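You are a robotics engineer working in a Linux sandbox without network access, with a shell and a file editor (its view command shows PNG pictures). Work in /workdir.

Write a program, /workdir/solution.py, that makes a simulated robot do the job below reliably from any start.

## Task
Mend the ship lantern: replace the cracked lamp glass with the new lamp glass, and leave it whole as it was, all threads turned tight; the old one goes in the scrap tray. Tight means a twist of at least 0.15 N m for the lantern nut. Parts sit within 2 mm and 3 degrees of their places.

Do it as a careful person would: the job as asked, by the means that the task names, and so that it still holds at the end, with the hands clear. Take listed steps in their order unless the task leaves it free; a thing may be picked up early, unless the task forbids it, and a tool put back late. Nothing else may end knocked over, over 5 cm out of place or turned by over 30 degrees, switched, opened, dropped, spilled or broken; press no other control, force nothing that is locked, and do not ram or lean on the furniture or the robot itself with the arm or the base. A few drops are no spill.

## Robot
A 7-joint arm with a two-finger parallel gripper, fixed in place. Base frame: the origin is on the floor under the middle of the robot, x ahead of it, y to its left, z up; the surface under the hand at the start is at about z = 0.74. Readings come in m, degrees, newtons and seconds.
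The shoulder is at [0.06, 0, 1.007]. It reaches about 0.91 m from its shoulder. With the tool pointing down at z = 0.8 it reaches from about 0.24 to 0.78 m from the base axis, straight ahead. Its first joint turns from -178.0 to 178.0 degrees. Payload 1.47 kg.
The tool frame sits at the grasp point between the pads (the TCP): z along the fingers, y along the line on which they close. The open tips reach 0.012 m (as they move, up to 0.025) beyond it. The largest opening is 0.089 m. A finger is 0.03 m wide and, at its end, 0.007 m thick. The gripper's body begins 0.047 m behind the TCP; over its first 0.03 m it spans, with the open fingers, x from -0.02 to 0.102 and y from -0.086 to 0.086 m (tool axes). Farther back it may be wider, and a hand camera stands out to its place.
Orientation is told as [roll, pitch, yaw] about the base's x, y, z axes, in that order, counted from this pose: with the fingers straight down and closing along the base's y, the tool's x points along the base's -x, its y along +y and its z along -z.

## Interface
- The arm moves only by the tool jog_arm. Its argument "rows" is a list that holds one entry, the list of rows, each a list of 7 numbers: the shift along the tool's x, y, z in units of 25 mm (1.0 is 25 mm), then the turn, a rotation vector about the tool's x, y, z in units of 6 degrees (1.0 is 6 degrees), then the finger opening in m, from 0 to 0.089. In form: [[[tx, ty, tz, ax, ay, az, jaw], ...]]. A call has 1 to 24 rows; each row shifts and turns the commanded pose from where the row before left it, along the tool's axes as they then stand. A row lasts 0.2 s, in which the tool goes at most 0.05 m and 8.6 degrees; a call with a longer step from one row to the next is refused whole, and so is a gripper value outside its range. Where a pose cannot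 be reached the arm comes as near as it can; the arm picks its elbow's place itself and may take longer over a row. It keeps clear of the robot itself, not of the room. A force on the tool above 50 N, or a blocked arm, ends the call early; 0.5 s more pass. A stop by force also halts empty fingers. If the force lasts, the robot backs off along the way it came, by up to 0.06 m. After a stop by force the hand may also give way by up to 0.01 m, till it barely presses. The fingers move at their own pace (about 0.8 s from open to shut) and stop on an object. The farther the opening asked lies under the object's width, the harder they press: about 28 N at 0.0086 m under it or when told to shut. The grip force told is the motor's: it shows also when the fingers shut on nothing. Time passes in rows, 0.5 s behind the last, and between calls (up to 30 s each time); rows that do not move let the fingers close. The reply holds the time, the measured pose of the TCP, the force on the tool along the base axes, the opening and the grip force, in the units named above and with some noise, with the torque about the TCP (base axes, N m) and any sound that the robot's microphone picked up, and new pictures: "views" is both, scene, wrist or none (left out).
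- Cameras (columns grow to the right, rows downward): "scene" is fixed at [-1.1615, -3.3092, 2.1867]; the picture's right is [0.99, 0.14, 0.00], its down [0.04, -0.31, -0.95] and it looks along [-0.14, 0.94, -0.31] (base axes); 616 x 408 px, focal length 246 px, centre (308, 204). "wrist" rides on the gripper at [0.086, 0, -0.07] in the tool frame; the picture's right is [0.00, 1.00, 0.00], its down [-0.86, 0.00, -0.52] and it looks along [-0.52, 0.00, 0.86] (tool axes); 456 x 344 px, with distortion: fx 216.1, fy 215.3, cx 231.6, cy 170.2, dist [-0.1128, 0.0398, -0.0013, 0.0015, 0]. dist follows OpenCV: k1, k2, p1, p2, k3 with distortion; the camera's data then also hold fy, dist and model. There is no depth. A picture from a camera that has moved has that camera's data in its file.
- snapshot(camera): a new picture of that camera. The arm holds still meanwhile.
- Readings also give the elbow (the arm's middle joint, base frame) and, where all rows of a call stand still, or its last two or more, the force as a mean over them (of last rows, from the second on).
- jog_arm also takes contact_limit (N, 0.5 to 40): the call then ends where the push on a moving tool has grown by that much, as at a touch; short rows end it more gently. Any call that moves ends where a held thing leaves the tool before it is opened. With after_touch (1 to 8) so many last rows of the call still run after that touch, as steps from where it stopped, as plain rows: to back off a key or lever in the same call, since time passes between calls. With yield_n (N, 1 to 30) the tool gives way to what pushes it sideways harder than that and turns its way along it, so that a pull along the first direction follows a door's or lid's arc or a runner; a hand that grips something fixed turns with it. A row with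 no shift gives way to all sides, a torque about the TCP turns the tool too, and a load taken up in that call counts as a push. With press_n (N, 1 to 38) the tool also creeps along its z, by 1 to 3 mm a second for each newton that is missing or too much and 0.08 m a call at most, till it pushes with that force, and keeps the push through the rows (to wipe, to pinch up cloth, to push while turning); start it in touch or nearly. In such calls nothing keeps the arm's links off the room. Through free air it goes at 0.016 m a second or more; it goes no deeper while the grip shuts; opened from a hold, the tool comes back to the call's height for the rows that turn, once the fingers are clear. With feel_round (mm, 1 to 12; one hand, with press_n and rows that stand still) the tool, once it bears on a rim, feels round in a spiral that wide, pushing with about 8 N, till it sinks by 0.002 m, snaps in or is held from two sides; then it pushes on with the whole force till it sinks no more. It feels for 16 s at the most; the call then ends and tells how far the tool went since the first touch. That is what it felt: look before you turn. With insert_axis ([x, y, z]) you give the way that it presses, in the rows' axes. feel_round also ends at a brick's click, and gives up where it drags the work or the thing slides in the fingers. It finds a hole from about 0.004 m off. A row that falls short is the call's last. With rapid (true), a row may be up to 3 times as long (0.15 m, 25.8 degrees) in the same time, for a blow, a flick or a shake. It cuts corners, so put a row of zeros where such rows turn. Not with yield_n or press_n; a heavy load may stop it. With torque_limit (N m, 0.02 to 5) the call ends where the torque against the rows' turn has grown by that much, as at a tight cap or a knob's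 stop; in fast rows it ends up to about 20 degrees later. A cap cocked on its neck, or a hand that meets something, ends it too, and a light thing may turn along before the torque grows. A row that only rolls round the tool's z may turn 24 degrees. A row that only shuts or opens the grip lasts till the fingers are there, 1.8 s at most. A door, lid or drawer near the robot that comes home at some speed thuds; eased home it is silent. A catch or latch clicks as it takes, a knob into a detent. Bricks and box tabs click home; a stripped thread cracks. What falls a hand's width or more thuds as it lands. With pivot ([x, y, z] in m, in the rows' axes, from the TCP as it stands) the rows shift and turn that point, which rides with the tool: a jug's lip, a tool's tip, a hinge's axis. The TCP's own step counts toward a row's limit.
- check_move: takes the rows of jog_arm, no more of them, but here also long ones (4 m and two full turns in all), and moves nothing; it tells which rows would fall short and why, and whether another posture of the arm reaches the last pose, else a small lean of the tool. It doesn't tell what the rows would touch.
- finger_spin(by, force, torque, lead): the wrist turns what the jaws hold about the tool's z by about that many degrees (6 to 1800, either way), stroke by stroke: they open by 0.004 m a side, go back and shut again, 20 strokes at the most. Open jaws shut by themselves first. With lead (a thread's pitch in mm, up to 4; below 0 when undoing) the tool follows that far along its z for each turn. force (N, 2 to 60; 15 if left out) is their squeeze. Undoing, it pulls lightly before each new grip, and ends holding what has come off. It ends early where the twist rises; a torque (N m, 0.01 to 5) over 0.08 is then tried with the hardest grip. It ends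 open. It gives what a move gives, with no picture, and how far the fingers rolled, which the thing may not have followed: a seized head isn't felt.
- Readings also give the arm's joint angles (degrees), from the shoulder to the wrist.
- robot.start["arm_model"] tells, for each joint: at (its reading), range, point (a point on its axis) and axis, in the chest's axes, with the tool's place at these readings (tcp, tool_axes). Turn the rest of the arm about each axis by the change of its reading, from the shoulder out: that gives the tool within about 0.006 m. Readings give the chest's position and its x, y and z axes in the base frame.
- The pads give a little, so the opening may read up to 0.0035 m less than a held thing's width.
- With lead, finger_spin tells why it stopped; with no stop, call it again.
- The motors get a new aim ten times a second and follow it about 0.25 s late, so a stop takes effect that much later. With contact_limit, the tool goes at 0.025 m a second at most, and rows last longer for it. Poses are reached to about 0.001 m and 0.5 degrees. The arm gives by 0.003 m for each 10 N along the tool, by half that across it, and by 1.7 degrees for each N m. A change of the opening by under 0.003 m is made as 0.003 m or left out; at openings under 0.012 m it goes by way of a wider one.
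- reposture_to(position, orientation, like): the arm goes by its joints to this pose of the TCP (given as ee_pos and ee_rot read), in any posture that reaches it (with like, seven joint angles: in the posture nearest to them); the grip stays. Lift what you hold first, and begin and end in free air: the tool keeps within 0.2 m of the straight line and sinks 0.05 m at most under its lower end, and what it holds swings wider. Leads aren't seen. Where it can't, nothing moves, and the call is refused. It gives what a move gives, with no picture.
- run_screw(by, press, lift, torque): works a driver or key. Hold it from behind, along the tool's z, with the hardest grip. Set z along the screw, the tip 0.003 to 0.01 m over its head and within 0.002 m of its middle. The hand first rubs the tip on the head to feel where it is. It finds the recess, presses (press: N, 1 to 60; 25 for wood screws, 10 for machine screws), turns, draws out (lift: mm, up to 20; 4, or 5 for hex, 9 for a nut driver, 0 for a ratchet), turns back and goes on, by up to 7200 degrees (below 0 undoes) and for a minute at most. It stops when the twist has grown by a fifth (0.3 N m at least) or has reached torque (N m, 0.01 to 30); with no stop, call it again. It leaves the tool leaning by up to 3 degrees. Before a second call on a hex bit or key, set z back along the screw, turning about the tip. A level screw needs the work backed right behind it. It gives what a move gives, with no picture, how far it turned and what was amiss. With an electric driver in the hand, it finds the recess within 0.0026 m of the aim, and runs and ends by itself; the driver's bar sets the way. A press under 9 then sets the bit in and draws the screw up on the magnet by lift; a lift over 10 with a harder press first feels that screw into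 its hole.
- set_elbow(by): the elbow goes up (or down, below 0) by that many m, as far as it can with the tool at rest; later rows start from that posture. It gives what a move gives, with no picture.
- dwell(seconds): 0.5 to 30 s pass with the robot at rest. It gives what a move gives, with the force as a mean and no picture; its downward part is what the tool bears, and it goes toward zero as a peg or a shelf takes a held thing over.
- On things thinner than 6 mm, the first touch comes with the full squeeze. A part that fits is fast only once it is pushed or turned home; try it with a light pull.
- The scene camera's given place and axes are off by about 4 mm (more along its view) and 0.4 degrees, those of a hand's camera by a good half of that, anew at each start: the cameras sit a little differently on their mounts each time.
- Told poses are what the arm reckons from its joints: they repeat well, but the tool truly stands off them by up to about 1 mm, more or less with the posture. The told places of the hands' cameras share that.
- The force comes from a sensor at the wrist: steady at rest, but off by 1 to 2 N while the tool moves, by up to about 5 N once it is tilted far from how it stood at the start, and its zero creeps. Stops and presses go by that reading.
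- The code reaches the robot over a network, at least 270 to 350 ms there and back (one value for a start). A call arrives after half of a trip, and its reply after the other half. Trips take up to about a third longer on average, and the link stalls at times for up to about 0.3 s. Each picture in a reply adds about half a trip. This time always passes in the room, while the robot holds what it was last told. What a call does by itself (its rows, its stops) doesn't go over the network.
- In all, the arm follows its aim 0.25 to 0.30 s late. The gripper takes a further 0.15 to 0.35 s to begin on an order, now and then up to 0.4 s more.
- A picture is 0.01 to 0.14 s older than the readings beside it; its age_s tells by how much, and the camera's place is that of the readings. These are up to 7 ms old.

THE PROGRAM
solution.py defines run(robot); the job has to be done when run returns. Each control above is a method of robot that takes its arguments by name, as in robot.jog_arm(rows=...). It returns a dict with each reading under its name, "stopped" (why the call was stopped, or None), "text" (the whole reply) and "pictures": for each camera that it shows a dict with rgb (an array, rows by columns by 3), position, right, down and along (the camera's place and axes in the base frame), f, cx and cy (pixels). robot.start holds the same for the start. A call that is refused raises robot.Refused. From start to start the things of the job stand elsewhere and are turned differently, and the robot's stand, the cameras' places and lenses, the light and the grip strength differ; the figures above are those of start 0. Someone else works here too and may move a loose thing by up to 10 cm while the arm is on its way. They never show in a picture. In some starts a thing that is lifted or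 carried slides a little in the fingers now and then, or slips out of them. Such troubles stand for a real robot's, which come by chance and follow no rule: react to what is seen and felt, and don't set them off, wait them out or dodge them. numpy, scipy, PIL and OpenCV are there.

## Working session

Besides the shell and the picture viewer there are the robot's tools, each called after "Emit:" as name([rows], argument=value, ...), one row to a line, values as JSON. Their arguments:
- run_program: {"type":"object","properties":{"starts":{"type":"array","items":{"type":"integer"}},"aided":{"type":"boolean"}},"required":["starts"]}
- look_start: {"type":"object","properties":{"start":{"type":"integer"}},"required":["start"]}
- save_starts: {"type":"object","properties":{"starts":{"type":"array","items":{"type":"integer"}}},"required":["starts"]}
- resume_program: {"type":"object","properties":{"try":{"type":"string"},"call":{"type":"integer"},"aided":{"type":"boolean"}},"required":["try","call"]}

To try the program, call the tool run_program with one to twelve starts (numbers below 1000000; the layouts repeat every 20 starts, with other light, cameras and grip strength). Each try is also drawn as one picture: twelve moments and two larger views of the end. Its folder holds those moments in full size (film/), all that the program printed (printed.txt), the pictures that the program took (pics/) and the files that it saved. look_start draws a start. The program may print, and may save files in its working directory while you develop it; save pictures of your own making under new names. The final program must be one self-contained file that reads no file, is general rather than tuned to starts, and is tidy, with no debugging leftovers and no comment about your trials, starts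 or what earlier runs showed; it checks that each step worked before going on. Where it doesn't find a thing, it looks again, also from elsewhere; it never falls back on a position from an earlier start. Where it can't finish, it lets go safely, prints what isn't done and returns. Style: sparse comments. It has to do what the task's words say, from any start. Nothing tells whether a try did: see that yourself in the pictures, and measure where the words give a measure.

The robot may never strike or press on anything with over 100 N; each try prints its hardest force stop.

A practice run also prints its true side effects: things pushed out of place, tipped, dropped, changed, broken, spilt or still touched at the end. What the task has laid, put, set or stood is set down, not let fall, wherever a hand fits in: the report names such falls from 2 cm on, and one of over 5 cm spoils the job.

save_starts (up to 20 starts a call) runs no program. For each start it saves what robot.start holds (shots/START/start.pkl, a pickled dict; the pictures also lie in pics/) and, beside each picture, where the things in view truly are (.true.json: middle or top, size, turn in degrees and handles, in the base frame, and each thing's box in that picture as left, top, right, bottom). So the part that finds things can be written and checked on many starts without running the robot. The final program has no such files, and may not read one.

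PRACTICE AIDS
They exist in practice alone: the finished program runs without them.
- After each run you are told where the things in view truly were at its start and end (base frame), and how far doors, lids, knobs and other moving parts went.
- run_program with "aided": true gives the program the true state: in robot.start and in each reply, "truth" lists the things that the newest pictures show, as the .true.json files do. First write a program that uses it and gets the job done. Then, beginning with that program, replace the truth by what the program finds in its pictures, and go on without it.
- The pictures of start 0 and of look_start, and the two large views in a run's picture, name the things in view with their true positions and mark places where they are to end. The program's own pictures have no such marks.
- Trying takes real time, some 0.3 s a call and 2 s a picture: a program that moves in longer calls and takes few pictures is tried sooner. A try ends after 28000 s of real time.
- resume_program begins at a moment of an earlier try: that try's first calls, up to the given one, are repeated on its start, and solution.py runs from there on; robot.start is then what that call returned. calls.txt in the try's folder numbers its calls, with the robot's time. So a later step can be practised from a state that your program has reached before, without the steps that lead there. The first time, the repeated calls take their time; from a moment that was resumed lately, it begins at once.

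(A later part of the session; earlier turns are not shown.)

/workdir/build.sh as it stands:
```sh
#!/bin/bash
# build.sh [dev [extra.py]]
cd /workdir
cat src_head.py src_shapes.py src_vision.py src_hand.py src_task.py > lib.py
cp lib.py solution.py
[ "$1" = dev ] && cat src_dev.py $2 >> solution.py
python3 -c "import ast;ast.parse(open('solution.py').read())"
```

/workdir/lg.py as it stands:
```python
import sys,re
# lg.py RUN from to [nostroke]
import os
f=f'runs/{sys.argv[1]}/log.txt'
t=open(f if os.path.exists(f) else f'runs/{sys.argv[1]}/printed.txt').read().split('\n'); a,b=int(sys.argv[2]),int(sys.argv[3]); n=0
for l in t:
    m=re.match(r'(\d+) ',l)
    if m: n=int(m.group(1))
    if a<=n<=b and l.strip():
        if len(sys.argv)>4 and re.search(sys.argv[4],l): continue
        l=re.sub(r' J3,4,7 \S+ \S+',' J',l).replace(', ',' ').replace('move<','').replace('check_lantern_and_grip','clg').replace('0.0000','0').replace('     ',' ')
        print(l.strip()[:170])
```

Emit:
run_program(starts=[18,0,1,2,3,4,5,9], aided=true)

```text
start 18: the program ran to its end; ended at 276 s after 103 calls; force stops 0; side effects: ship hood is still touched; picture: runs/017_start18/film.png
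truly, at the start (base frame, m): ship lantern middle [0.446, -0.545, 0.799], turned -150.0 degrees; new lamp glass middle [0.683, -0.341, 0.777], turned 50.0 degrees; lantern hood middle [0.446, -0.545, 0.86], turned -150.0 degrees; lantern nut middle [0.492, -0.519, 0.851], turned -150.0 degrees; lantern nut middle [0.4, -0.572, 0.851], turned -150.0 degrees; cracked lamp glass middle [0.446, -0.545, 0.801], turned -150.0 degrees; scrap tray top [0.225, -0.72, 0.744], turned -104.0 degrees
truly, at the end (base frame, m): ship lantern middle [0.446, -0.545, 0.799], turned -150.0 degrees; new lamp glass middle [0.683, -0.341, 0.777], turned 50.0 degrees; lantern hood middle [0.28, -0.318, 0.788], turned -145.0 degrees; lantern nut middle [0.272, -0.445, 0.747], turned 93.0 degrees; cracked lamp glass middle [0.446, -0.545, 0.801], turned -150.0 degrees; scrap tray top [0.225, -0.72, 0.744], turned -104.0 degrees; scrap tray middle [0.225, -0.72, 0.754], turned -104.0 degrees
Traceback (most recent call last):
  File "solution.py", line 1485, in run
    _run(Spy(robot))
    ~~~~^^^^^^^^^^^^
  File "solution.py", line 1382, in run
    repair.work()
    ~~~~~~~~~~~^^
  File "solution.py", line 1476, in _work
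    if SCENARIO: return SCENARIO(self)
  File "solution.py", line 1531, in SCENARIO
    for _ in range(2): _tip(job, job.hood); _settle(job, job.hood)
  File "solution.py", line 1508, in _tip
    if rounds == 0: job.pick_up(part, leans=(-30,) if part.shape is not NUT else (-20,))
  File "solution.py", line 915, in pick_up
    self.check_grip(self.look())
    ~~~~~~~~~~~~~~~^^^^^^^^^^^^^
  File "solution.py", line 1442, in _check_grip
    if np.linalg.norm(d[:3, 3]) > 0.0025 or tilt(d) > 2: print('SLID', self.held.name, 'call', self.robot.n, np.round(d[:3, 3] * 1000, 1), round(tilt(
AttributeError: 'Repair' object has no attribute 'robot'

start 0: the program ran to its end; ended at 387 s after 161 calls; force stops 0; side effects: none; picture: runs/017_start0/film.png
truly, at the start (base frame, m): ship lantern middle [0.413, -0.539, 0.799], turned -143.0 degrees; new lamp glass middle [0.646, -0.327, 0.777], turned 20.0 degrees; lantern hood middle [0.413, -0.539, 0.86], turned -143.0 degrees; lantern nut middle [0.455, -0.508, 0.851], turned -143.0 degrees; lantern nut middle [0.37, -0.571, 0.851], turned -143.0 degrees; cracked lamp glass middle [0.413, -0.539, 0.801], turned -143.0 degrees; scrap tray top [0.238, -0.691, 0.744], turned -141.0 degrees
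truly, at the end (base frame, m): ship lantern middle [0.413, -0.539, 0.799], turned -143.0 degrees; new lamp glass middle [0.342, -0.301, 0.777], turned 128.0 degrees; cracked lamp glass middle [0.413, -0.539, 0.801], turned -143.0 degrees; scrap tray top [0.238, -0.691, 0.744], turned -141.0 degrees; scrap tray middle [0.238, -0.691, 0.754], turned -141.0 degrees
TIP new glass  call 25
EXAM pic 10 new glass (array([ 0.298, -0.367,  0.766]), 89) true ([0.297, -0.367, 0.768], 90)
EXAM pic 13 new glass (array([ 0.272, -0.345,  0.777]), 1) true ([0.272, -0.344, 0.777], 0)
  SETTLED new glass 124.7
TIP new glass  call 61
EXAM pic 18 new glass (array([ 0.241, -0.355,  0.767]), 90) true ([0.241, -0.355, 0.768], 90)
EXAM pic 21 new glass (array([ 0.272, -0.345,  0.778]), 1) true ([0.271, -0.345, 0.777], 0)
  SETTLED new glass 214.3
TIP new glass  call 97
EXAM pic 26 new glass (array([ 0.262, -0.377,  0.767]), 89) true ([0.261, -0.377, 0.768], 90)
EXAM pic 29 new glass (array([ 0.272, -0.344,  0.776]), 0) true ([0.272, -0.344, 0.777], 180)
  SETTLED new glass 298.6
TIP new glass  call 133
EXAM pic 34 new glass (array([ 0.295, -0.37 ,  0.766]), 89) true ([0.294, -0.37, 0.768], 90)
EXAM pic 37 new glass (array([ 0.342, -0.302,  0.776]), 0) true ([0.342, -0.301, 0.777], 180)
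  SETTLED new glass 386.3

start 1: the program ran to its end; ended at 381 s after 160 calls; force stops 0; side effects: none; picture: runs/017_start1/film.png
truly, at the start (base frame, m): ship lantern middle [0.459, -0.513, 0.799], turned -151.0 degrees; new lamp glass middle [0.592, -0.326, 0.777], turned 22.0 degrees; lantern hood middle [0.459, -0.513, 0.86], turned -151.0 degrees; scrap tray top [0.26, -0.7, 0.744], turned -98.0 degrees
truly, at the end (base frame, m): ship lantern middle [0.459, -0.513, 0.799], turned -151.0 degrees; new lamp glass middle [0.337, -0.305, 0.777], turned 170.0 degrees; lantern hood middle [0.459, -0.513, 0.86], turned -151.0 degrees; cracked lamp glass middle [0.459, -0.513, 0.801], turned -151.0 degrees; scrap tray top [0.26, -0.7, 0.744], turned -98.0 degrees; scrap tray middle [0.26, -0.7, 0.754], turned -98.0 degrees
TIP new glass  call 24
EXAM pic 10 new glass (array([ 0.371, -0.318,  0.767]), 90) true ([0.371, -0.318, 0.768], 90)
EXAM pic 13 new glass (array([ 0.441, -0.3  ,  0.778]), 0) true ([0.441, -0.3, 0.777], 0)
  SETTLED new glass 116.9
TIP new glass  call 60
EXAM pic 18 new glass (array([ 0.36 , -0.329,  0.767]), 90) true ([0.361, -0.329, 0.768], 90)
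EXAM pic 21 new glass (array([ 0.443, -0.301,  0.778]), 0) true ([0.443, -0.301, 0.777], 0)
  SETTLED new glass 204.0
TIP new glass  call 96
EXAM pic 26 new glass (array([ 0.333, -0.338,  0.767]), 90) true ([0.333, -0.338, 0.768], 90)
EXAM pic 29 new glass (array([ 0.339, -0.307,  0.777]), 0) true ([0.339, -0.307, 0.777], 180)
  SETTLED new glass 290.2
TIP new glass  call 132
EXAM pic 34 new glass (array([ 0.366, -0.327,  0.767]), 90) true ([0.365, -0.327, 0.768], 90)
EXAM pic 37 new glass (array([ 0.337, -0.305,  0.778]), 0) true ([0.337, -0.305, 0.777], 0)
  SETTLED new glass 380.3

start 2: the program ran to its end; ended at 327 s after 149 calls; force stops 0; side effects: none; picture: runs/017_start2/film.png
truly, at the start (base frame, m): ship lantern middle [0.412, -0.546, 0.799], turned -130.0 degrees; new lamp glass middle [0.558, -0.338, 0.777], turned 64.0 degrees; lantern hood middle [0.412, -0.546, 0.86], turned -130.0 degrees; lantern nut middle [0.446, -0.505, 0.851], turned -130.0 degrees; lantern nut middle [0.378, -0.586, 0.851], turned -130.0 degrees; cracked lamp glass middle [0.412, -0.546, 0.801], turned -130.0 degrees; scrap tray top [0.315, -0.705, 0.744], turned -151.0 degrees
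truly, at the end (base frame, m): ship lantern middle [0.412, -0.546, 0.799], turned -130.0 degrees; new lamp glass middle [0.223, -0.422, 0.777], turned 40.0 degrees; cracked lamp glass middle [0.412, -0.546, 0.801], turned -130.0 degrees; scrap tray top [0.315, -0.705, 0.744], turned -151.0 degrees; scrap tray middle [0.315, -0.705, 0.754], turned -151.0 degrees
TIP new glass  call 25
EXAM pic 10 new glass (array([ 0.269, -0.395,  0.767]), 90) true ([0.27, -0.395, 0.768], 90)
EXAM pic 13 new glass (array([ 0.207, -0.437,  0.778]), 1) true ([0.207, -0.437, 0.777], 0)
  SETTLED new glass 121.7
TIP new glass  call 61
EXAM pic 18 new glass (array([ 0.272, -0.389,  0.767]), 89) true ([0.272, -0.388, 0.768], 90)
EXAM pic 21 new glass (array([ 0.209, -0.43 ,  0.778]), 0) true ([0.209, -0.43, 0.777], 0)
  SETTLED new glass 202.3
TIP new glass  call 97
EXAM pic 26 new glass (array([ 0.282, -0.377,  0.767]), 90) true ([0.282, -0.377, 0.768], 90)
  trouble the fingers did not get round the new glass call 113
EXAM pic 29 new glass (array([ 0.282, -0.378,  0.768]), 90) true ([0.282, -0.377, 0.768], 90)
  trouble the new glass did not come to rest call 129
EXAM pic 32 new glass (array([ 0.223, -0.422,  0.778]), 1) true ([0.223, -0.422, 0.777], 0)
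  SETTLED new glass 313.1
stopped because the fingers did not get round the new glass. Not done: the cracked glass is not in the tray; the new glass is not fitted; the hood is

start 3: the program ran to its end; ended at 453 s after 195 calls; force stops 0; side effects: none; picture: runs/017_start3/film.png
truly, at the start (base frame, m): ship lantern middle [0.436, -0.564, 0.799], turned -113.0 degrees; new lamp glass middle [0.603, -0.371, 0.777], turned 43.0 degrees; lantern hood middle [0.436, -0.564, 0.86], turned -113.0 degrees; lantern nut middle [0.457, -0.515, 0.851], turned -113.0 degrees; lantern nut middle [0.415, -0.613, 0.851], turned -113.0 degrees; cracked lamp glass middle [0.436, -0.564, 0.801], turned -113.0 degrees; scrap tray top [0.27, -0.756, 0.744], turned -127.0 degrees
truly, at the end (base frame, m): ship lantern middle [0.436, -0.564, 0.799], turned -113.0 degrees; new lamp glass middle [0.603, -0.371, 0.777], turned 43.0 degrees; lantern hood middle [0.436, -0.564, 0.86], turned -113.0 degrees; lantern nut middle [0.395, -0.369, 0.747], turned -72.0 degrees; lantern nut middle [0.415, -0.613, 0.851], turned -113.0 degrees; cracked lamp glass middle [0.436, -0.564, 0.801], turned -113.0 degrees; scrap tray top [0.27, -0.756, 0.744], turned -127.0 degrees; scrap tray middle [0.27, -0.756, 0.754], turned -127.0 degrees
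TIP nut  call 54
EXAM pic 14 nut (array([ 0.43 , -0.337,  0.752]), 89) true ([0.43, -0.337, 0.752], 90)
EXAM pic 17 nut (array([ 0.416, -0.366,  0.747]), 2) true ([0.416, -0.366, 0.747], 0)
  SETTLED nut 204.7
TIP nut flip call 90
EXAM pic 22 nut (array([ 0.429, -0.335,  0.752]), 90) true ([0.429, -0.335, 0.752], 90)
EXAM pic 25 nut (array([ 0.416, -0.366,  0.747]), 180) true None
EXAM pic 28 nut (array([ 0.414, -0.364,  0.752]), 87) true ([0.414, -0.363, 0.752], 90)
  trouble the nut did not come to rest call 146
EXAM pic 31 nut (array([ 0.392, -0.362,  0.747]), 2) true ([0.392, -0.362, 0.747], 0)
  SETTLED nut 371.7
TIP nut  call 167
EXAM pic 36 nut (array([ 0.432, -0.346,  0.751]), 89) true ([0.433, -0.346, 0.752], 90)
EXAM pic 39 nut (array([ 0.395, -0.369,  0.747]), 1) true ([0.395, -0.369, 0.747], 0)
  SETTLED nut 452.3

start 4: the program ran to its end; ended at 54 s after 25 calls; force stops 0; side effects: ship glass is still touched; picture: runs/017_start4/film.png
truly, at the start (base frame, m): ship lantern middle [0.475, -0.515, 0.799], turned -109.0 degrees; new lamp glass middle [0.657, -0.368, 0.777], turned 59.0 degrees; lantern hood middle [0.475, -0.515, 0.86], turned -109.0 degrees; lantern nut middle [0.493, -0.465, 0.851], turned -109.0 degrees; lantern nut middle [0.457, -0.565, 0.851], turned -109.0 degrees; cracked lamp glass middle [0.475, -0.515, 0.801], turned -109.0 degrees; scrap tray top [0.237, -0.67, 0.744], turned -156.0 degrees; scrap tray middle [0.237, -0.67, 0.754], turned -156.0 degrees
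truly, at the end (base frame, m): ship lantern middle [0.475, -0.515, 0.799], turned -109.0 degrees; new lamp glass middle [0.658, -0.368, 0.794], turned 59.0 degrees; lantern hood middle [0.475, -0.515, 0.86], turned -109.0 degrees; lantern nut middle [0.457, -0.565, 0.851], turned -109.0 degrees; cracked lamp glass middle [0.475, -0.515, 0.801], turned -109.0 degrees; scrap tray top [0.237, -0.67, 0.744], turned -156.0 degrees
Traceback (most recent call last):
  File "solution.py", line 1485, in run
    _run(Spy(robot))
    ~~~~^^^^^^^^^^^^
  File "solution.py", line 1382, in run
    repair.work()
    ~~~~~~~~~~~^^
  File "solution.py", line 1476, in _work
    if SCENARIO: return SCENARIO(self)
  File "solution.py", line 1525, in SCENARIO
    for _ in range(4): _tip(job, job.new); _settle(job, job.new)
  File "solution.py", line 1508, in _tip
    if rounds == 0: job.pick_up(part, leans=(-30,) if part.shape is not NUT else (-20,))
  File "solution.py", line 915, in pick_up
    self.check_grip(self.look())
    ~~~~~~~~~~~~~~~^^^^^^^^^^^^^
  File "solution.py", line 1442, in _check_grip
    if np.linalg.norm(d[:3, 3]) > 0.0025 or tilt(d) > 2: print('SLID', self.held.name, 'call', self.robot.n, np.round(d[:3, 3] * 1000, 1), round(tilt(
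AttributeError: 'Repair' object has no attribute 'robot'

start 5: the program ran to its end; ended at 268 s after 103 calls; force stops 0; side effects: ship hood is still touched; picture: runs/017_start5/film.png
truly, at the start (base frame, m): ship lantern middle [0.43, -0.568, 0.799], turned -159.0 degrees; new lamp glass middle [0.602, -0.319, 0.777], turned 55.0 degrees; lantern hood middle [0.43, -0.568, 0.86], turned -159.0 degrees; lantern nut middle [0.479, -0.549, 0.851], turned -159.0 degrees; lantern nut middle [0.38, -0.587, 0.851], turned -159.0 degrees; cracked lamp glass middle [0.43, -0.568, 0.801], turned -159.0 degrees; scrap tray top [0.238, -0.717, 0.744], turned -115.0 degrees
truly, at the end (base frame, m): ship lantern middle [0.43, -0.568, 0.799], turned -159.0 degrees; new lamp glass middle [0.602, -0.319, 0.777], turned 55.0 degrees; lantern hood middle [0.236, -0.392, 0.788], turned -155.0 degrees; lantern nut middle [0.362, -0.359, 0.747], turned 94.0 degrees; cracked lamp glass middle [0.429, -0.568, 0.801], turned -159.0 degrees; scrap tray top [0.238, -0.717, 0.744], turned -115.0 degrees; scrap tray middle [0.238, -0.717, 0.754], turned -115.0 degrees
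Traceback (most recent call last):
  File "solution.py", line 1485, in run
    _run(Spy(robot))
    ~~~~^^^^^^^^^^^^
  File "solution.py", line 1382, in run
    repair.work()
    ~~~~~~~~~~~^^
  File "solution.py", line 1476, in _work
    if SCENARIO: return SCENARIO(self)
  File "solution.py", line 1531, in SCENARIO
    for _ in range(2): _tip(job, job.hood); _settle(job, job.hood)
  File "solution.py", line 1508, in _tip
    if rounds == 0: job.pick_up(part, leans=(-30,) if part.shape is not NUT else (-20,))
  File "solution.py", line 915, in pick_up
    self.check_grip(self.look())
    ~~~~~~~~~~~~~~~^^^^^^^^^^^^^
  File "solution.py", line 1442, in _check_grip
    if np.linalg.norm(d[:3, 3]) > 0.0025 or tilt(d) > 2: print('SLID', self.held.name, 'call', self.robot.n, np.round(d[:3, 3] * 1000, 1), round(tilt(
AttributeError: 'Repair' object has no attribute 'robot'

start 9: the program ran to its end; ended at 239 s after 100 calls; force stops 0; side effects: none; picture: runs/017_start9/film.png
truly, at the start (base frame, m): ship lantern middle [0.423, -0.567, 0.799], turned -167.0 degrees; new lamp glass middle [0.606, -0.371, 0.777], turned 50.0 degrees; lantern hood middle [0.423, -0.567, 0.86], turned -167.0 degrees; lantern nut middle [0.475, -0.555, 0.851], turned -167.0 degrees; lantern nut middle [0.371, -0.579, 0.851], turned -167.0 degrees; cracked lamp glass middle [0.423, -0.567, 0.801], turned -167.0 degrees; scrap tray top [0.293, -0.761, 0.744], turned -122.0 degrees
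truly, at the end (base frame, m): ship lantern middle [0.423, -0.567, 0.799], turned -167.0 degrees; new lamp glass middle [0.606, -0.371, 0.777], turned 50.0 degrees; lantern hood middle [0.423, -0.567, 0.86], turned -167.0 degrees; lantern nut middle [0.474, -0.555, 0.851], turned -167.0 degrees; lantern nut middle [0.251, -0.568, 0.747], turned 175.0 degrees; cracked lamp glass middle [0.423, -0.567, 0.801], turned -167.0 degrees; scrap tray top [0.293, -0.761, 0.744], turned -122.0 degrees; scrap tray middle [0.293, -0.761, 0.754], turned -122.0 degrees
TIP nut  call 55
EXAM pic 14 nut (array([ 0.262, -0.546,  0.752]), 90) true ([0.262, -0.545, 0.752], 90)
EXAM pic 17 nut (array([ 0.244, -0.55 ,  0.752]), 161) true ([0.244, -0.549, 0.747], 0)
  trouble stopped in row 20: the arm was blocked (forearm on something outside); the commanded pose is now the measured one call 91
  trouble stopped in row 2: the arm was blocked (forearm on something outside); the commanded pose is now the measured one call 93
  trouble stopped in row 2: the arm was blocked (forearm on something outside); the commanded pose is now the measured one call 95
  FAILED nut 230.8
stopped because scenario. Not done: the cracked glass is not in the tray; the new glass is not fitted; the hood is not refitted; a nut is not tightene
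```

```bash
cd /workdir && sed -i 's/self.robot.n,/self.hand.robot.n,/' src_dev.py; sed -i "s/l=re.sub(r' J3,4,7 \\\\S+ \\\\S+',' J',l)/l=re.sub(r' Mz\\\\S+','',l)/" lg.py; python3 lg.py 017_start9 54 96 'fit |inhand|open<|PIC'; echo; python3 lg.py 017_start2 96 149 'fit |inhand|open<|PIC|TRUE|roll_to'
```

```text
54 136s rise<take<pick_up [0.2467 -0.5571 0.788] [-0.1 -20.1 108.7] F[0.6 0.6 -1.2] w0.0244/28 J[-73 52 2 67 -2 81 1]
TRUE nut[0.244 -0.549 0.763] y76 t0
TIP nut  call 55
56 141s travel<_tip<SCENARIO [0.2443 -0.5496 0.8025] [-0.4 59.9 -166.5] F[0.7 1.1 -4.2] w0.0244/28 J[-130 64 54 93 13 58 -113]
57 146s feel_down<_tip<SCENARIO [0.2443 -0.5495 0.7672] [-0.5 59.9 -166.7] F[0.0 1.2 -3.8] w0.0244/28 J[-128 67 52 91 12 56 -115]
59 149s rise<_tip<SCENARIO [0.2441 -0.5498 0.8276] [0.4 60.1 -166.0] F[0.5 1.8 -3.7] w0.0384/0 J[-131 61 55 94 14 59 -112]
61 154s travel<survey_views<search [0.265 -0.5212 1.0703] [0.1 27.1 111.3] F[-0.6 0.1 -0.9] w0.0888/0 J[-153 -21 75 113 30 48 -20]
TRUE nut[0.262 -0.545 0.752] y103 t90
63 160s travel<look_round<search [0.2629 -0.5457 0.9159] [0.0 0.0 -149.6] F[-0.1 0.4 -0.2] w0.0888/0 J[-116 40 62 92 -37 71 -77]
65 163s roll_to<look_round<search [0.2617 -0.5455 0.9159] [0.1 -0.2 10.1] F[-0.4 0.3 -0.4] w0.0888/0 J[-93 26 28 94 -13 63 109]
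EXAM pic 14 nut (array([ 0.262 -0.546  0.752]) 90) true ([0.262 -0.545 0.752] 90)
68 170s travel<retrieve<_settle [0.248 -0.5487 0.8035] [0.1 -39.9 11.1] F[0.1 0.9 -2.1] w0.0384/0 J[-118 45 41 101 16 48 73]
69 171s take<retrieve<_settle [0.2475 -0.5481 0.8036] [0.1 -39.8 11.1] F[-0.1 0.9 -2.1] w0.0384/0 J[-118 45 41 101 16 48 73]
70 173s feel_down<take<retrieve [0.2472 -0.5484 0.7712] [0.1 -39.8 11.1] F[0.1 1.4 -1.7] w0.0384/0 J[-116 49 40 100 16 45 71]
71 175s grip<take<retrieve [0.2471 -0.5485 0.7714] [0.1 -39.8 11.1] F[0.2 1.6 -1.5] w0.0232/25 J[-116 49 40 100 16 45 71]
72 177s rise<take<retrieve [0.2477 -0.5484 0.7877] [0.1 -39.8 11.1] F[0.4 0.7 -2.3] w0.0232/25 J[-117 47 40 101 16 47 72]
73 181s travel<carry_over<park [0.2369 -0.531 0.7804] [0.0 49.7 108.4] F[-1.1 0.8 -2.2] w0.0232/26 J[-104 30 31 124 -165 20 151]
74 184s feel_down<set_down<park [0.2372 -0.5311 0.7682] [0.0 49.7 108.5] F[-1.4 0.3 -1.4] w0.0232/25 J[-110 34 36 124 -163 22 145] TOUCH
76 187s rise<set_down<park [0.2374 -0.5307 0.8031] [0.0 49.7 108.5] F[-1.1 0.3 -1.8] w0.0384/0 J[-114 29 40 124 -158 18 141]
78 192s travel<survey_views<search [0.237 -0.5309 1.0709] [0.0 27.1 108.5] F[-0.9 0.1 -0.7] w0.0888/0 J[-135 -9 61 114 12 43 -8]
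80 197s travel<look_round<search [0.2437 -0.5501 0.9158] [-0.2 0.0 -151.7] F[0.5 0.7 -0.1] w0.0888/0 J[-116 37 58 92 -33 69 -80]
82 201s roll_to<look_round<search [0.2443 -0.5491 0.9153] [0.2 0.0 8.4] F[0.9 0.8 -0.6] w0.0888/0 J[-91 25 23 94 -11 63 107]
EXAM pic 17 nut (array([ 0.244 -0.55   0.752]) 161) true ([0.244 -0.549 0.747] 0)
85 211s travel<retrieve<_settle [0.2452 -0.5444 0.8542] [8.1 -12.2 -163.0] F[0.2 0.9 -0.2] w0.0380/0 J[-111 34 50 106 -49 55 -54]
86 213s travel<retrieve<_settle [0.2457 -0.5436 0.7998] [9.2 -13.8 -139.4] F[0.2 0.3 -0.4] w0.0380/0 J[-114 38 49 112 -61 42 -69]
87 214s take<retrieve<_settle [0.2453 -0.5434 0.8006] [9.3 -13.7 -139.4] F[0.0 0.4 0.0] w0.0380/0 J[-114 38 49 112 -61 42 -69]
88 216s feel_down<take<retrieve [0.2457 -0.5442 0.7738] [9.3 -13.8 -139.5] F[-0.3 0.1 -0.5] w0.0380/0 J[-111 41 46 112 -64 40 -66]
89 218s grip<take<retrieve [0.2455 -0.5437 0.7729] [9.3 -13.7 -139.5] F[-0.2 0.0 -0.2] w0.0252/28 J[-111 41 46 112 -64 40 -66]
90 220s rise<take<retrieve [0.2455 -0.5437 0.7891] [9.3 -13.7 -139.5] F[0.1 0.7 -0.7] w0.0252/28 J[-112 39 47 112 -62 41 -68]
91 225s travel<carry_over<park [0.2325 -0.531 0.779] [1.1 69.9 109.3] F[-0.7 0.4 -3.3] w0.0252/28 J[-105 62 35 134 -2 -76 -33] stopped in row 20: the arm was blocked (for
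trouble stopped in row 20: the arm was blocked (forearm on something outside); the commanded pose is now the measured one call 91
92 226s rise<get_clear<_settle [0.2335 -0.5308 0.7981] [0.9 69.9 109.2] F[-1.3 0.5 -3.2] w0.0252/28 J[-106 58 36 136 -1 -75 -33]  ['the forearm leant on something up to 6
93 228s travel<carry_over<park [0.2377 -0.5303 0.7807] [1.2 70.2 109.6] F[-1.7 1.4 -3.1] w0.0252/28 J[-104 62 34 134 -2 -77 -33] stopped in row 2: the arm was blocked (fo
trouble stopped in row 2: the arm was blocked (forearm on something outside); the commanded pose is now the measured one call 93
94 229s rise<get_clear<_settle [0.2375 -0.5302 0.8004] [1.0 70.2 109.4] F[-1.2 0.9 -2.9] w0.0252/28 J[-105 58 36 136 0 -76 -32]  ['the forearm leant on something up to 12
95 231s travel<carry_over<park [0.237 -0.5314 0.7805] [-0.1 70.2 108.3] F[-1.0 0.4 -3.2] w0.0252/27 J[-104 61 34 134 -2 -76 -32] stopped in row 2: the arm was blocked (fo
trouble stopped in row 2: the arm was blocked (forearm on something outside); the commanded pose is now the measured one call 95
FAILED nut 230.8
96 232s travel<carry_over<park [0.2375 -0.5315 0.7816] [0.0 70.4 108.4] F[-1.4 0.1 -3.0] w0.0252/28 J[-104 61 34 134 -2 -77 -32] stopped in row 1: the arm was blocked (fo

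96 218s rise<take<pick_up [0.21 -0.4346 0.826] [0.4 -30.1 104.6] F[-1.5 -1.5 -1.2] w0.0553/27 J[-117 52 61 94 -34 92 29]
TIP new glass  call 97
98 223s travel<_tip<SCENARIO [0.251 -0.3678 0.8087] [0.1 59.6 157.9] F[1.4 0.5 0.6] w0.0553/27 J[-165 69 58 142 -126 -6 22]
99 228s feel_down<_tip<SCENARIO [0.2508 -0.368 0.7738] [0.2 59.5 157.9] F[1.4 0.9 0.6] w0.0553/27 J[-164 76 54 139 -129 -3 19]
101 231s rise<_tip<SCENARIO [0.2513 -0.3672 0.8342] [0.4 59.8 158.2] F[1.5 0.9 1.3] w0.0756/0 J[-166 64 61 144 -121 -8 23]
103 237s travel<survey_views<search [0.3659 -0.4687 1.0695] [0.2 27.2 123.0] F[1.0 1.3 0.9] w0.0886/0 J[-49 25 -14 66 -172 -62 175]
105 242s travel<look_round<search [0.2781 -0.376 0.9102] [0.0 -0.3 -139.8] F[-0.2 -0.2 0.0] w0.0886/0 J[-42 27 -25 93 -168 -62 70]
EXAM pic 26 new glass (array([ 0.282 -0.377  0.767]) 90) true ([0.282 -0.377 0.768] 90)
110 252s travel<retrieve<_settle [0.2757 -0.3753 0.9086] [-0.3 0.2 69.7] F[0.0 0.2 -0.2] w0.0756/0 J[-11 73 -99 102 -108 -95 175]  ['out of reach approached as far as the
111 253s take<retrieve<_settle [0.2757 -0.3753 0.9086] [-0.3 0.2 69.2] F[0.0 0.1 -0.1] w0.0756/0 J[-11 73 -99 102 -108 -95 175]  ['out of reach approached as far as the a
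112 254s feel_down<take<retrieve [0.2744 -0.3741 0.9078] [-0.5 -0.5 68.7] F[-0.2 0.0 0.3] w0.0756/0 J[-12 73 -99 102 -108 -95 175]  ['out of reach approached as far as th
113 256s feel_down<take<retrieve [0.2672 -0.3786 0.8986] [-5.1 -2.9 64.5] F[-0.1 -0.2 0.3] w0.0756/0 J[-13 71 -97 106 -105 -94 175]  ['out of reach approached as far as t
trouble the fingers did not get round the new glass call 113
115 259s rise<get_clear<_settle [0.2658 -0.3788 0.9073] [-5.0 -2.9 64.5] F[0.0 0.0 0.4] w0.0886/0 J[-14 70 -97 105 -106 -95 175]  ['out of reach approached as far as the 
116 262s travel<survey_views<search [0.3676 -0.4675 1.0707] [0.2 26.9 123.8] F[0.9 0.6 0.8] w0.0886/0 J[-18 52 -94 71 -110 -83 142]
118 267s travel<look_round<search [0.2776 -0.3746 0.91] [0.0 0.2 -139.7] F[0.0 -0.3 0.1] w0.0886/0 J[-17 40 -67 96 -141 -70 46]
EXAM pic 29 new glass (array([ 0.282 -0.378  0.768]) 90) true ([0.282 -0.377 0.768] 90)
123 278s travel<retrieve<_settle [0.2534 -0.3661 0.8368] [-0.2 39.8 158.3] F[1.1 0.5 1.0] w0.0756/0 J[-24 45 -72 142 -80 -76 36]
124 280s take<retrieve<_settle [0.2533 -0.3662 0.8367] [-0.3 39.8 158.2] F[0.9 0.5 1.0] w0.0756/0 J[-24 45 -72 142 -80 -76 36]
125 283s feel_down<take<retrieve [0.253 -0.3664 0.774] [-0.3 39.8 158.2] F[1.1 0.4 1.0] w0.0756/0 J[-34 50 -58 142 -71 -74 27]
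126 285s grip<take<retrieve [0.2531 -0.3664 0.7741] [-0.3 39.8 158.2] F[1.1 0.4 1.1] w0.0542/26 J[-34 50 -58 142 -71 -75 26]
127 286s rise<take<retrieve [0.2531 -0.3662 0.7905] [-0.3 39.7 158.2] F[0.8 0.4 0.1] w0.0542/26 J[-32 48 -61 142 -74 -74 29]
128 290s travel<carry_over<park [0.211 -0.4186 0.843] [-0.1 -28.0 116.1] F[-1.4 -1.2 -1.5] w0.0542/26 J[-58 65 -30 53 -160 -95 162]  ['out of reach approached as far as t
129 292s feel_down<set_down<park [0.2107 -0.4186 0.8406] [0.2 -28.9 115.5] F[-1.4 -1.3 -1.5] w0.0542/26 J[-65 64 -10 51 -175 -95 172]  ['out of reach approached as far as
trouble the new glass did not come to rest call 129
130 293s rise<get_clear<_settle [0.2104 -0.4182 0.8432] [0.2 -28.9 115.5] F[-1.4 -1.4 -1.8] w0.0542/26 J[-65 64 -10 51 -175 -95 172]  ['out of reach approached as far as 
131 294s travel<carry_over<park [0.2104 -0.4136 0.8452] [0.1 -29.4 115.6] F[-1.4 -1.7 -1.3] w0.0542/26 J[-65 62 -10 53 -175 -94 172]  ['out of reach approached as far as 
132 296s feel_down<set_down<park [0.2113 -0.4063 0.8399] [-0.2 -31.0 115.2] F[-1.4 -1.6 -1.4] w0.0542/26 J[-65 63 -10 54 -174 -95 172]  ['out of reach approached as far a
133 298s feel_down<set_down<park [0.2126 -0.4005 0.8341] [0.1 -32.1 114.5] F[-1.6 -1.8 -1.5] w0.0542/26 J[-64 63 -10 55 -174 -94 173]
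135 300s rise<set_down<park [0.2126 -0.4003 0.8351] [0.1 -32.1 114.5] F[-1.4 -1.7 -0.5] w0.0759/0 J[-64 63 -10 55 -174 -94 173]  ['out of reach approached as far as the a
137 303s travel<survey_views<search [0.212 -0.398 0.8453] [0.1 -32.1 114.6] F[-1.4 -1.6 -0.5] w0.0889/0 J[-64 61 -11 56 -174 -95 172]  ['out of reach approached as far as
139 308s travel<look_round<search [0.2393 -0.4099 0.9109] [-0.1 0.2 -146.5] F[-0.2 -0.7 0.1] w0.0889/0 J[-44 31 -33 90 -162 -65 65]
EXAM pic 32 new glass (array([ 0.223 -0.422  0.778]) 1) true ([0.223 -0.422 0.777] 0)
SETTLED new glass 313.1
144 319s travel<pick_up<_tip [0.2241 -0.4221 0.8589] [-0.3 -25.0 99.0] F[-0.8 -1.5 -0.6] w0.0759/0 J[-58 62 -32 55 -152 -95 175]  ['out of reach approached as far as the 
146 322s take<pick_up<_tip [0.2242 -0.421 0.8554] [-0.3 -25.6 100.0] F[-1.1 -1.7 -0.5] w0.0759/0 J[-58 63 -32 55 -152 -95 174]  ['out of reach approached as far as the ar
147 323s feel_down<take<pick_up [0.223 -0.4214 0.8369] [-0.3 -26.8 102.1] F[-1.1 -1.6 -0.6] w0.0759/0 J[-61 65 -28 52 -155 -95 175]  ['out of reach approached as far as t
149 326s rise<give_up [0.2226 -0.4202 0.8467] [-0.3 -26.8 102.0] F[-1.0 -1.6 -0.4] w0.0889/0 J[-60 64 -28 53 -155 -95 175]  ['out of reach approached as far as the arm ca
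stopped because the fingers did not get round the new glass. Not done: the cracked glass is not in the tray; the new glass is not fitted; the hood is not refitted; a nut 
```

```bash
cd /workdir; ls; wc -l src_*.py sc_tip.py build.sh
```

```text
base.py
build.sh
dims.py
dims2.py
lg.py
lib.py
mont.py
my
old
ov.py
pics
runs
sc_tip.py
shots
solution.py
src_dev.py
src_hand.py
src_head.py
src_shapes.py
src_task.py
src_vision.py
start0
t_c.py
t_find.py
t_g.py
t_g2.py
t_h.py
t_m.py
t_p.py
t_s.py
t_tray.py
t_tray2.py
  107 src_dev.py
  175 src_hand.py
   77 src_head.py
   85 src_shapes.py
  789 src_task.py
  259 src_vision.py
   40 sc_tip.py
    7 build.sh
 1539 total
```

```bash
cd /workdir; cat src_head.py src_hand.py
```

```text
"""Replace the cracked glass of a ship lantern.

All parts are found by fitting their outlines in the wrist camera's pictures.
Poses are 4x4 matrices in the base frame; a part's origin is the middle of its underside.
"""
from contextlib import suppress

import cv2
import numpy as np
from scipy.ndimage import gaussian_filter1d
from scipy.spatial.transform import Rotation

UP = np.array([0.0, 0.0, 1.0])


def frame(position=(0, 0, 0), yaw=0.0, pitch=0.0):
    pose = np.eye(4)
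    pose[:3, :3] = Rotation.from_euler("yz", [pitch, yaw], degrees=True).as_matrix()
    pose[:3, 3] = position
    return pose


def nudge(step):
    pose = np.eye(4)
    pose[:3, :3] = Rotation.from_rotvec(step[3:]).as_matrix()
    pose[:3, 3] = step[:3]
    return pose


def shifted(pose, by):
    return frame(by) @ pose


def place(pose, points):
    return np.asarray(points)[..., :3] @ pose[:3, :3].T + pose[:3, 3]


def inverse(pose):
    return np.linalg.inv(pose)


def heading(vector):
    return np.degrees(np.arctan2(vector[1], vector[0]))


def toward(angle):
    return np.array([np.cos(np.radians(angle)), np.sin(np.radians(angle)), 0.0])


def wrapped(angle, period=360.0):
    return (angle + period / 2) % period - period / 2


def tilt(pose):
    return np.degrees(np.arccos(np.clip(pose[2, 2], -1, 1)))


def apart(a, b):
    return np.linalg.norm(a[:2, 3] - b[:2, 3])


def drum(*profile, x=0.0):
    """Corners of a convex turned solid, from (radius, height) pairs in mm."""
    angle = np.linspace(0, 2 * np.pi, 64, endpoint=False)
    rings = [np.c_[x + r * np.cos(angle), r * np.sin(angle), np.full(64, z)] for r, z in profile]
    return np.concatenate(rings) / 1000


def block(xs, ys, zs):
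    return np.array([(x, y, z) for x in xs for y in ys for z in zs]) / 1000



def off_line(point, a, b):
    """The distance on the table from a point to the stretch from a to b."""
    along, off = (b - a)[:2], (point - a)[:2]
    return np.linalg.norm(off - along * np.clip(off @ along / (along @ along + 1e-12), 0, 1))

FLIP = np.diag([-1.0, 1.0, -1.0, 1.0])
ARM_SPAN = 0.649
WRIST_ABOVE_TCP = 0.2467
WRIST_OFFSET = 0.076
ROLL_LIMIT = 161


class Trouble(Exception):
    """A step did not work."""


class Slipped(Trouble):
    """The fingers have lost what they held."""


def downward(position, yaw, lean=0.0):
    """A tool pose with the fingers down; a positive lean raises the camera's side."""
    return frame(position, yaw, lean) @ FLIP


def yaw_of(tool):
    return heading(tool[:3, 1]) - 90


class Hand:
    def __init__(self, robot):
        self.robot = robot
        self.reading = robot.start
        self.aim = self.pose
        self.jaw = min(self.opening, 0.089)
        self.holds = None
        self.shoulder = np.add(self.reading["chest position"], self.reading["arm_model"]["point"][1])

    @property
    def pose(self):
        pose = frame(self.reading["ee_pos"])
        pose[:3, :3] = Rotation.from_euler("xyz", self.reading["ee_rot"], degrees=True).as_matrix()
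        return pose @ FLIP

    @property
    def opening(self):
        return self.reading["grip_width"]

    @property
    def twist(self):
        return self.reading["moment"][2]

    def bearing(self, position):
        return heading(position - self.shoulder)

    def wrist_roll(self, tool):
        """The last joint's angle at this pose, with the elbow up."""
        return wrapped(180 + self.bearing(tool[:3, 3] - WRIST_ABOVE_TCP * tool[:3, 2]) - yaw_of(tool))

    def spare_reach(self, tool):
        wrist = tool[:3, 3] - WRIST_ABOVE_TCP * tool[:3, 2] - self.shoulder
        along = wrist @ tool[:3, 2]
        return ARM_SPAN - np.hypot(along, np.linalg.norm(wrist - along * tool[:3, 2]) - WRIST_OFFSET)

    def can_take(self, tool, spare=0.002):
        return self.spare_reach(tool) >= spare and abs(self.wrist_roll(tool)) <= ROLL_LIMIT

    def within_reach(self, tool):
        for _ in range(4):
            tool = shifted(tool, toward(self.bearing(tool[:3, 3])) * min(self.spare_reach(tool) - 0.001, 0))
        return tool

    def line(self, start, goal, step=0.01, turn=4.0):
        """Poses from start to goal; the wrist turns the way that its range allows."""
        first, last = yaw_of(start), yaw_of(goal)
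        swing = wrapped(self.bearing(goal[:3, 3]) - self.bearing(start[:3, 3]))
        about = swing + self.wrist_roll(start) - self.wrist_roll(goal)
        yaw = about + wrapped(last - first - about)
        leans = [Rotation.from_matrix((frame(yaw=-y) @ p @ FLIP)[:3, :3]).as_rotvec()
                 for y, p in ((first, start), (last, goal))]
        shift = goal[:3, 3] - start[:3, 3]
        angle = np.hypot(yaw, np.degrees(np.linalg.norm(leans[1] - leans[0])))
        count = int(np.ceil(max(np.linalg.norm(shift) / step, angle / turn, 1e-6)))
        return [frame(start[:3, 3] + shift * t, first + yaw * t)
                @ nudge(np.r_[0, 0, 0, leans[0] + (leans[1] - leans[0]) * t]) @ FLIP
                for t in np.linspace(0, 1, count + 1)]

    def jog(self, rows, views="none", **limits):
        """Run rows of (shift in m, turn in degrees, opening); returns whether the call stopped early."""
        rows = np.array(rows, float)
        # The arm takes shifts in whole tenths of a millimetre.
        rows[:, :3] = np.diff(np.round(np.cumsum(rows[:, :3], axis=0), 4), axis=0, prepend=0)
        scaled = rows / ([0.025] * 3 + [6] * 3 + [1])
        try:
            self.reading = self.robot.jog_arm(rows=[scaled.tolist()], views=views, **limits)
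        except self.robot.Refused as refusal:
            raise Trouble(f"a move was refused ({refusal})") from refusal
        start = self.aim
        for row in rows:
            self.aim = self.aim @ nudge(np.r_[row[:3], np.radians(row[3:6])])
        stopped = bool(self.reading["stopped"])
        if stopped and "contact_limit" in limits:
            way = self.aim[:3, 3] - start[:3, 3]
            share = (self.pose[:3, 3] - start[:3, 3]) @ way / (way @ way + 1e-12)
            self.aim[:3, 3] = start[:3, 3] + way * share
        miss = inverse(self.aim) @ self.pose
        if np.linalg.norm(miss[:3, 3]) > 0.003 or np.degrees(Rotation.from_matrix(miss[:3, :3]).magnitude()) > 1.5:
            self.aim = self.pose
        if self.holds and self.opening < self.holds - 0.005:
            self.holds = None
            raise Slipped("it slipped out of the fingers")
        if stopped and not limits:
            raise Trouble(self.reading["stopped"])
        return stopped

    def follow(self, poses, **limits):
        rows = []
        for before, after in zip([self.aim] + poses, poses):
            step = inverse(before) @ after
            rows.append([*step[:3, 3], *Rotation.from_matrix(step[:3, :3]).as_rotvec(degrees=True), self.jaw])
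        return any(self.jog(rows[k:k + 24], **limits) for k in range(0, len(rows), 24))

    def move(self, goal, step=0.02, **limits):
        return self.follow(self.line(self.aim, goal, step, 8.0)[1:], **limits)

    def move_along(self, corners, step):
        fine = [pose for a, b in zip([self.aim] + corners, corners) for pose in self.line(a, b, step / 4, 2.0)[1:]]
        poses = [self.aim]
        for pose, following in zip(fine, fine[1:]):
            change = inverse(poses[-1]) @ following
            if np.linalg.norm(change[:3, 3]) > step or Rotation.from_matrix(change[:3, :3]).magnitude() > 0.145:
                poses.append(pose)
        self.follow(poses[1:] + fine[-1:])

    def rise(self, by, step=0.01):
        self.move(self.within_reach(shifted(self.aim, UP * by)), step)

    def feel_down(self, goal, beyond, force=2.5, step=0.002):
        """Go down through the goal until something is touched; returns the height left above the goal."""
        end = shifted(goal, -UP * beyond)
        last = np.inf
        for _ in range(10):
            stopped = self.move(end, step, contact_limit=force)
            left = self.pose[2, 3] - goal[2, 3]
            if not stopped or left < 0.001 or last - left < 0.0007:
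                break
            last = left
        return left

    def roll_rows(self, angle, sink=0.0, rate=24.0):
        count = max(1, int(np.ceil(abs(angle) / rate)))
        return [[0, 0, sink / count, 0, 0, angle / count, self.jaw]] * count

    def jaw_rows(self, opening):
        self.jaw = opening
        return [[0, 0, 0, 0, 0, 0, opening]]

    def roll_to(self, angle):
        if abs(angle - self.wrist_roll(self.aim)) > 1:
            self.jog(self.roll_rows(angle - self.wrist_roll(self.aim)))

    def unwind(self):
        self.jog(self.roll_rows(-self.reading["joint angles"][6]))

    def open(self, opening):
        self.holds = None
        if opening != self.jaw:
            self.jog(self.jaw_rows(opening))

    def grip(self, width, squeeze=0.011):
        self.jog(self.jaw_rows(width - squeeze))
        if abs(self.opening - width) > 0.004:
            raise Trouble("the fingers did not close on it")
        self.holds = width

    def rest(self):
        self.reading = self.robot.dwell(seconds=0.5)
        return np.array(self.reading.get("mean force", self.reading["force"]))
```

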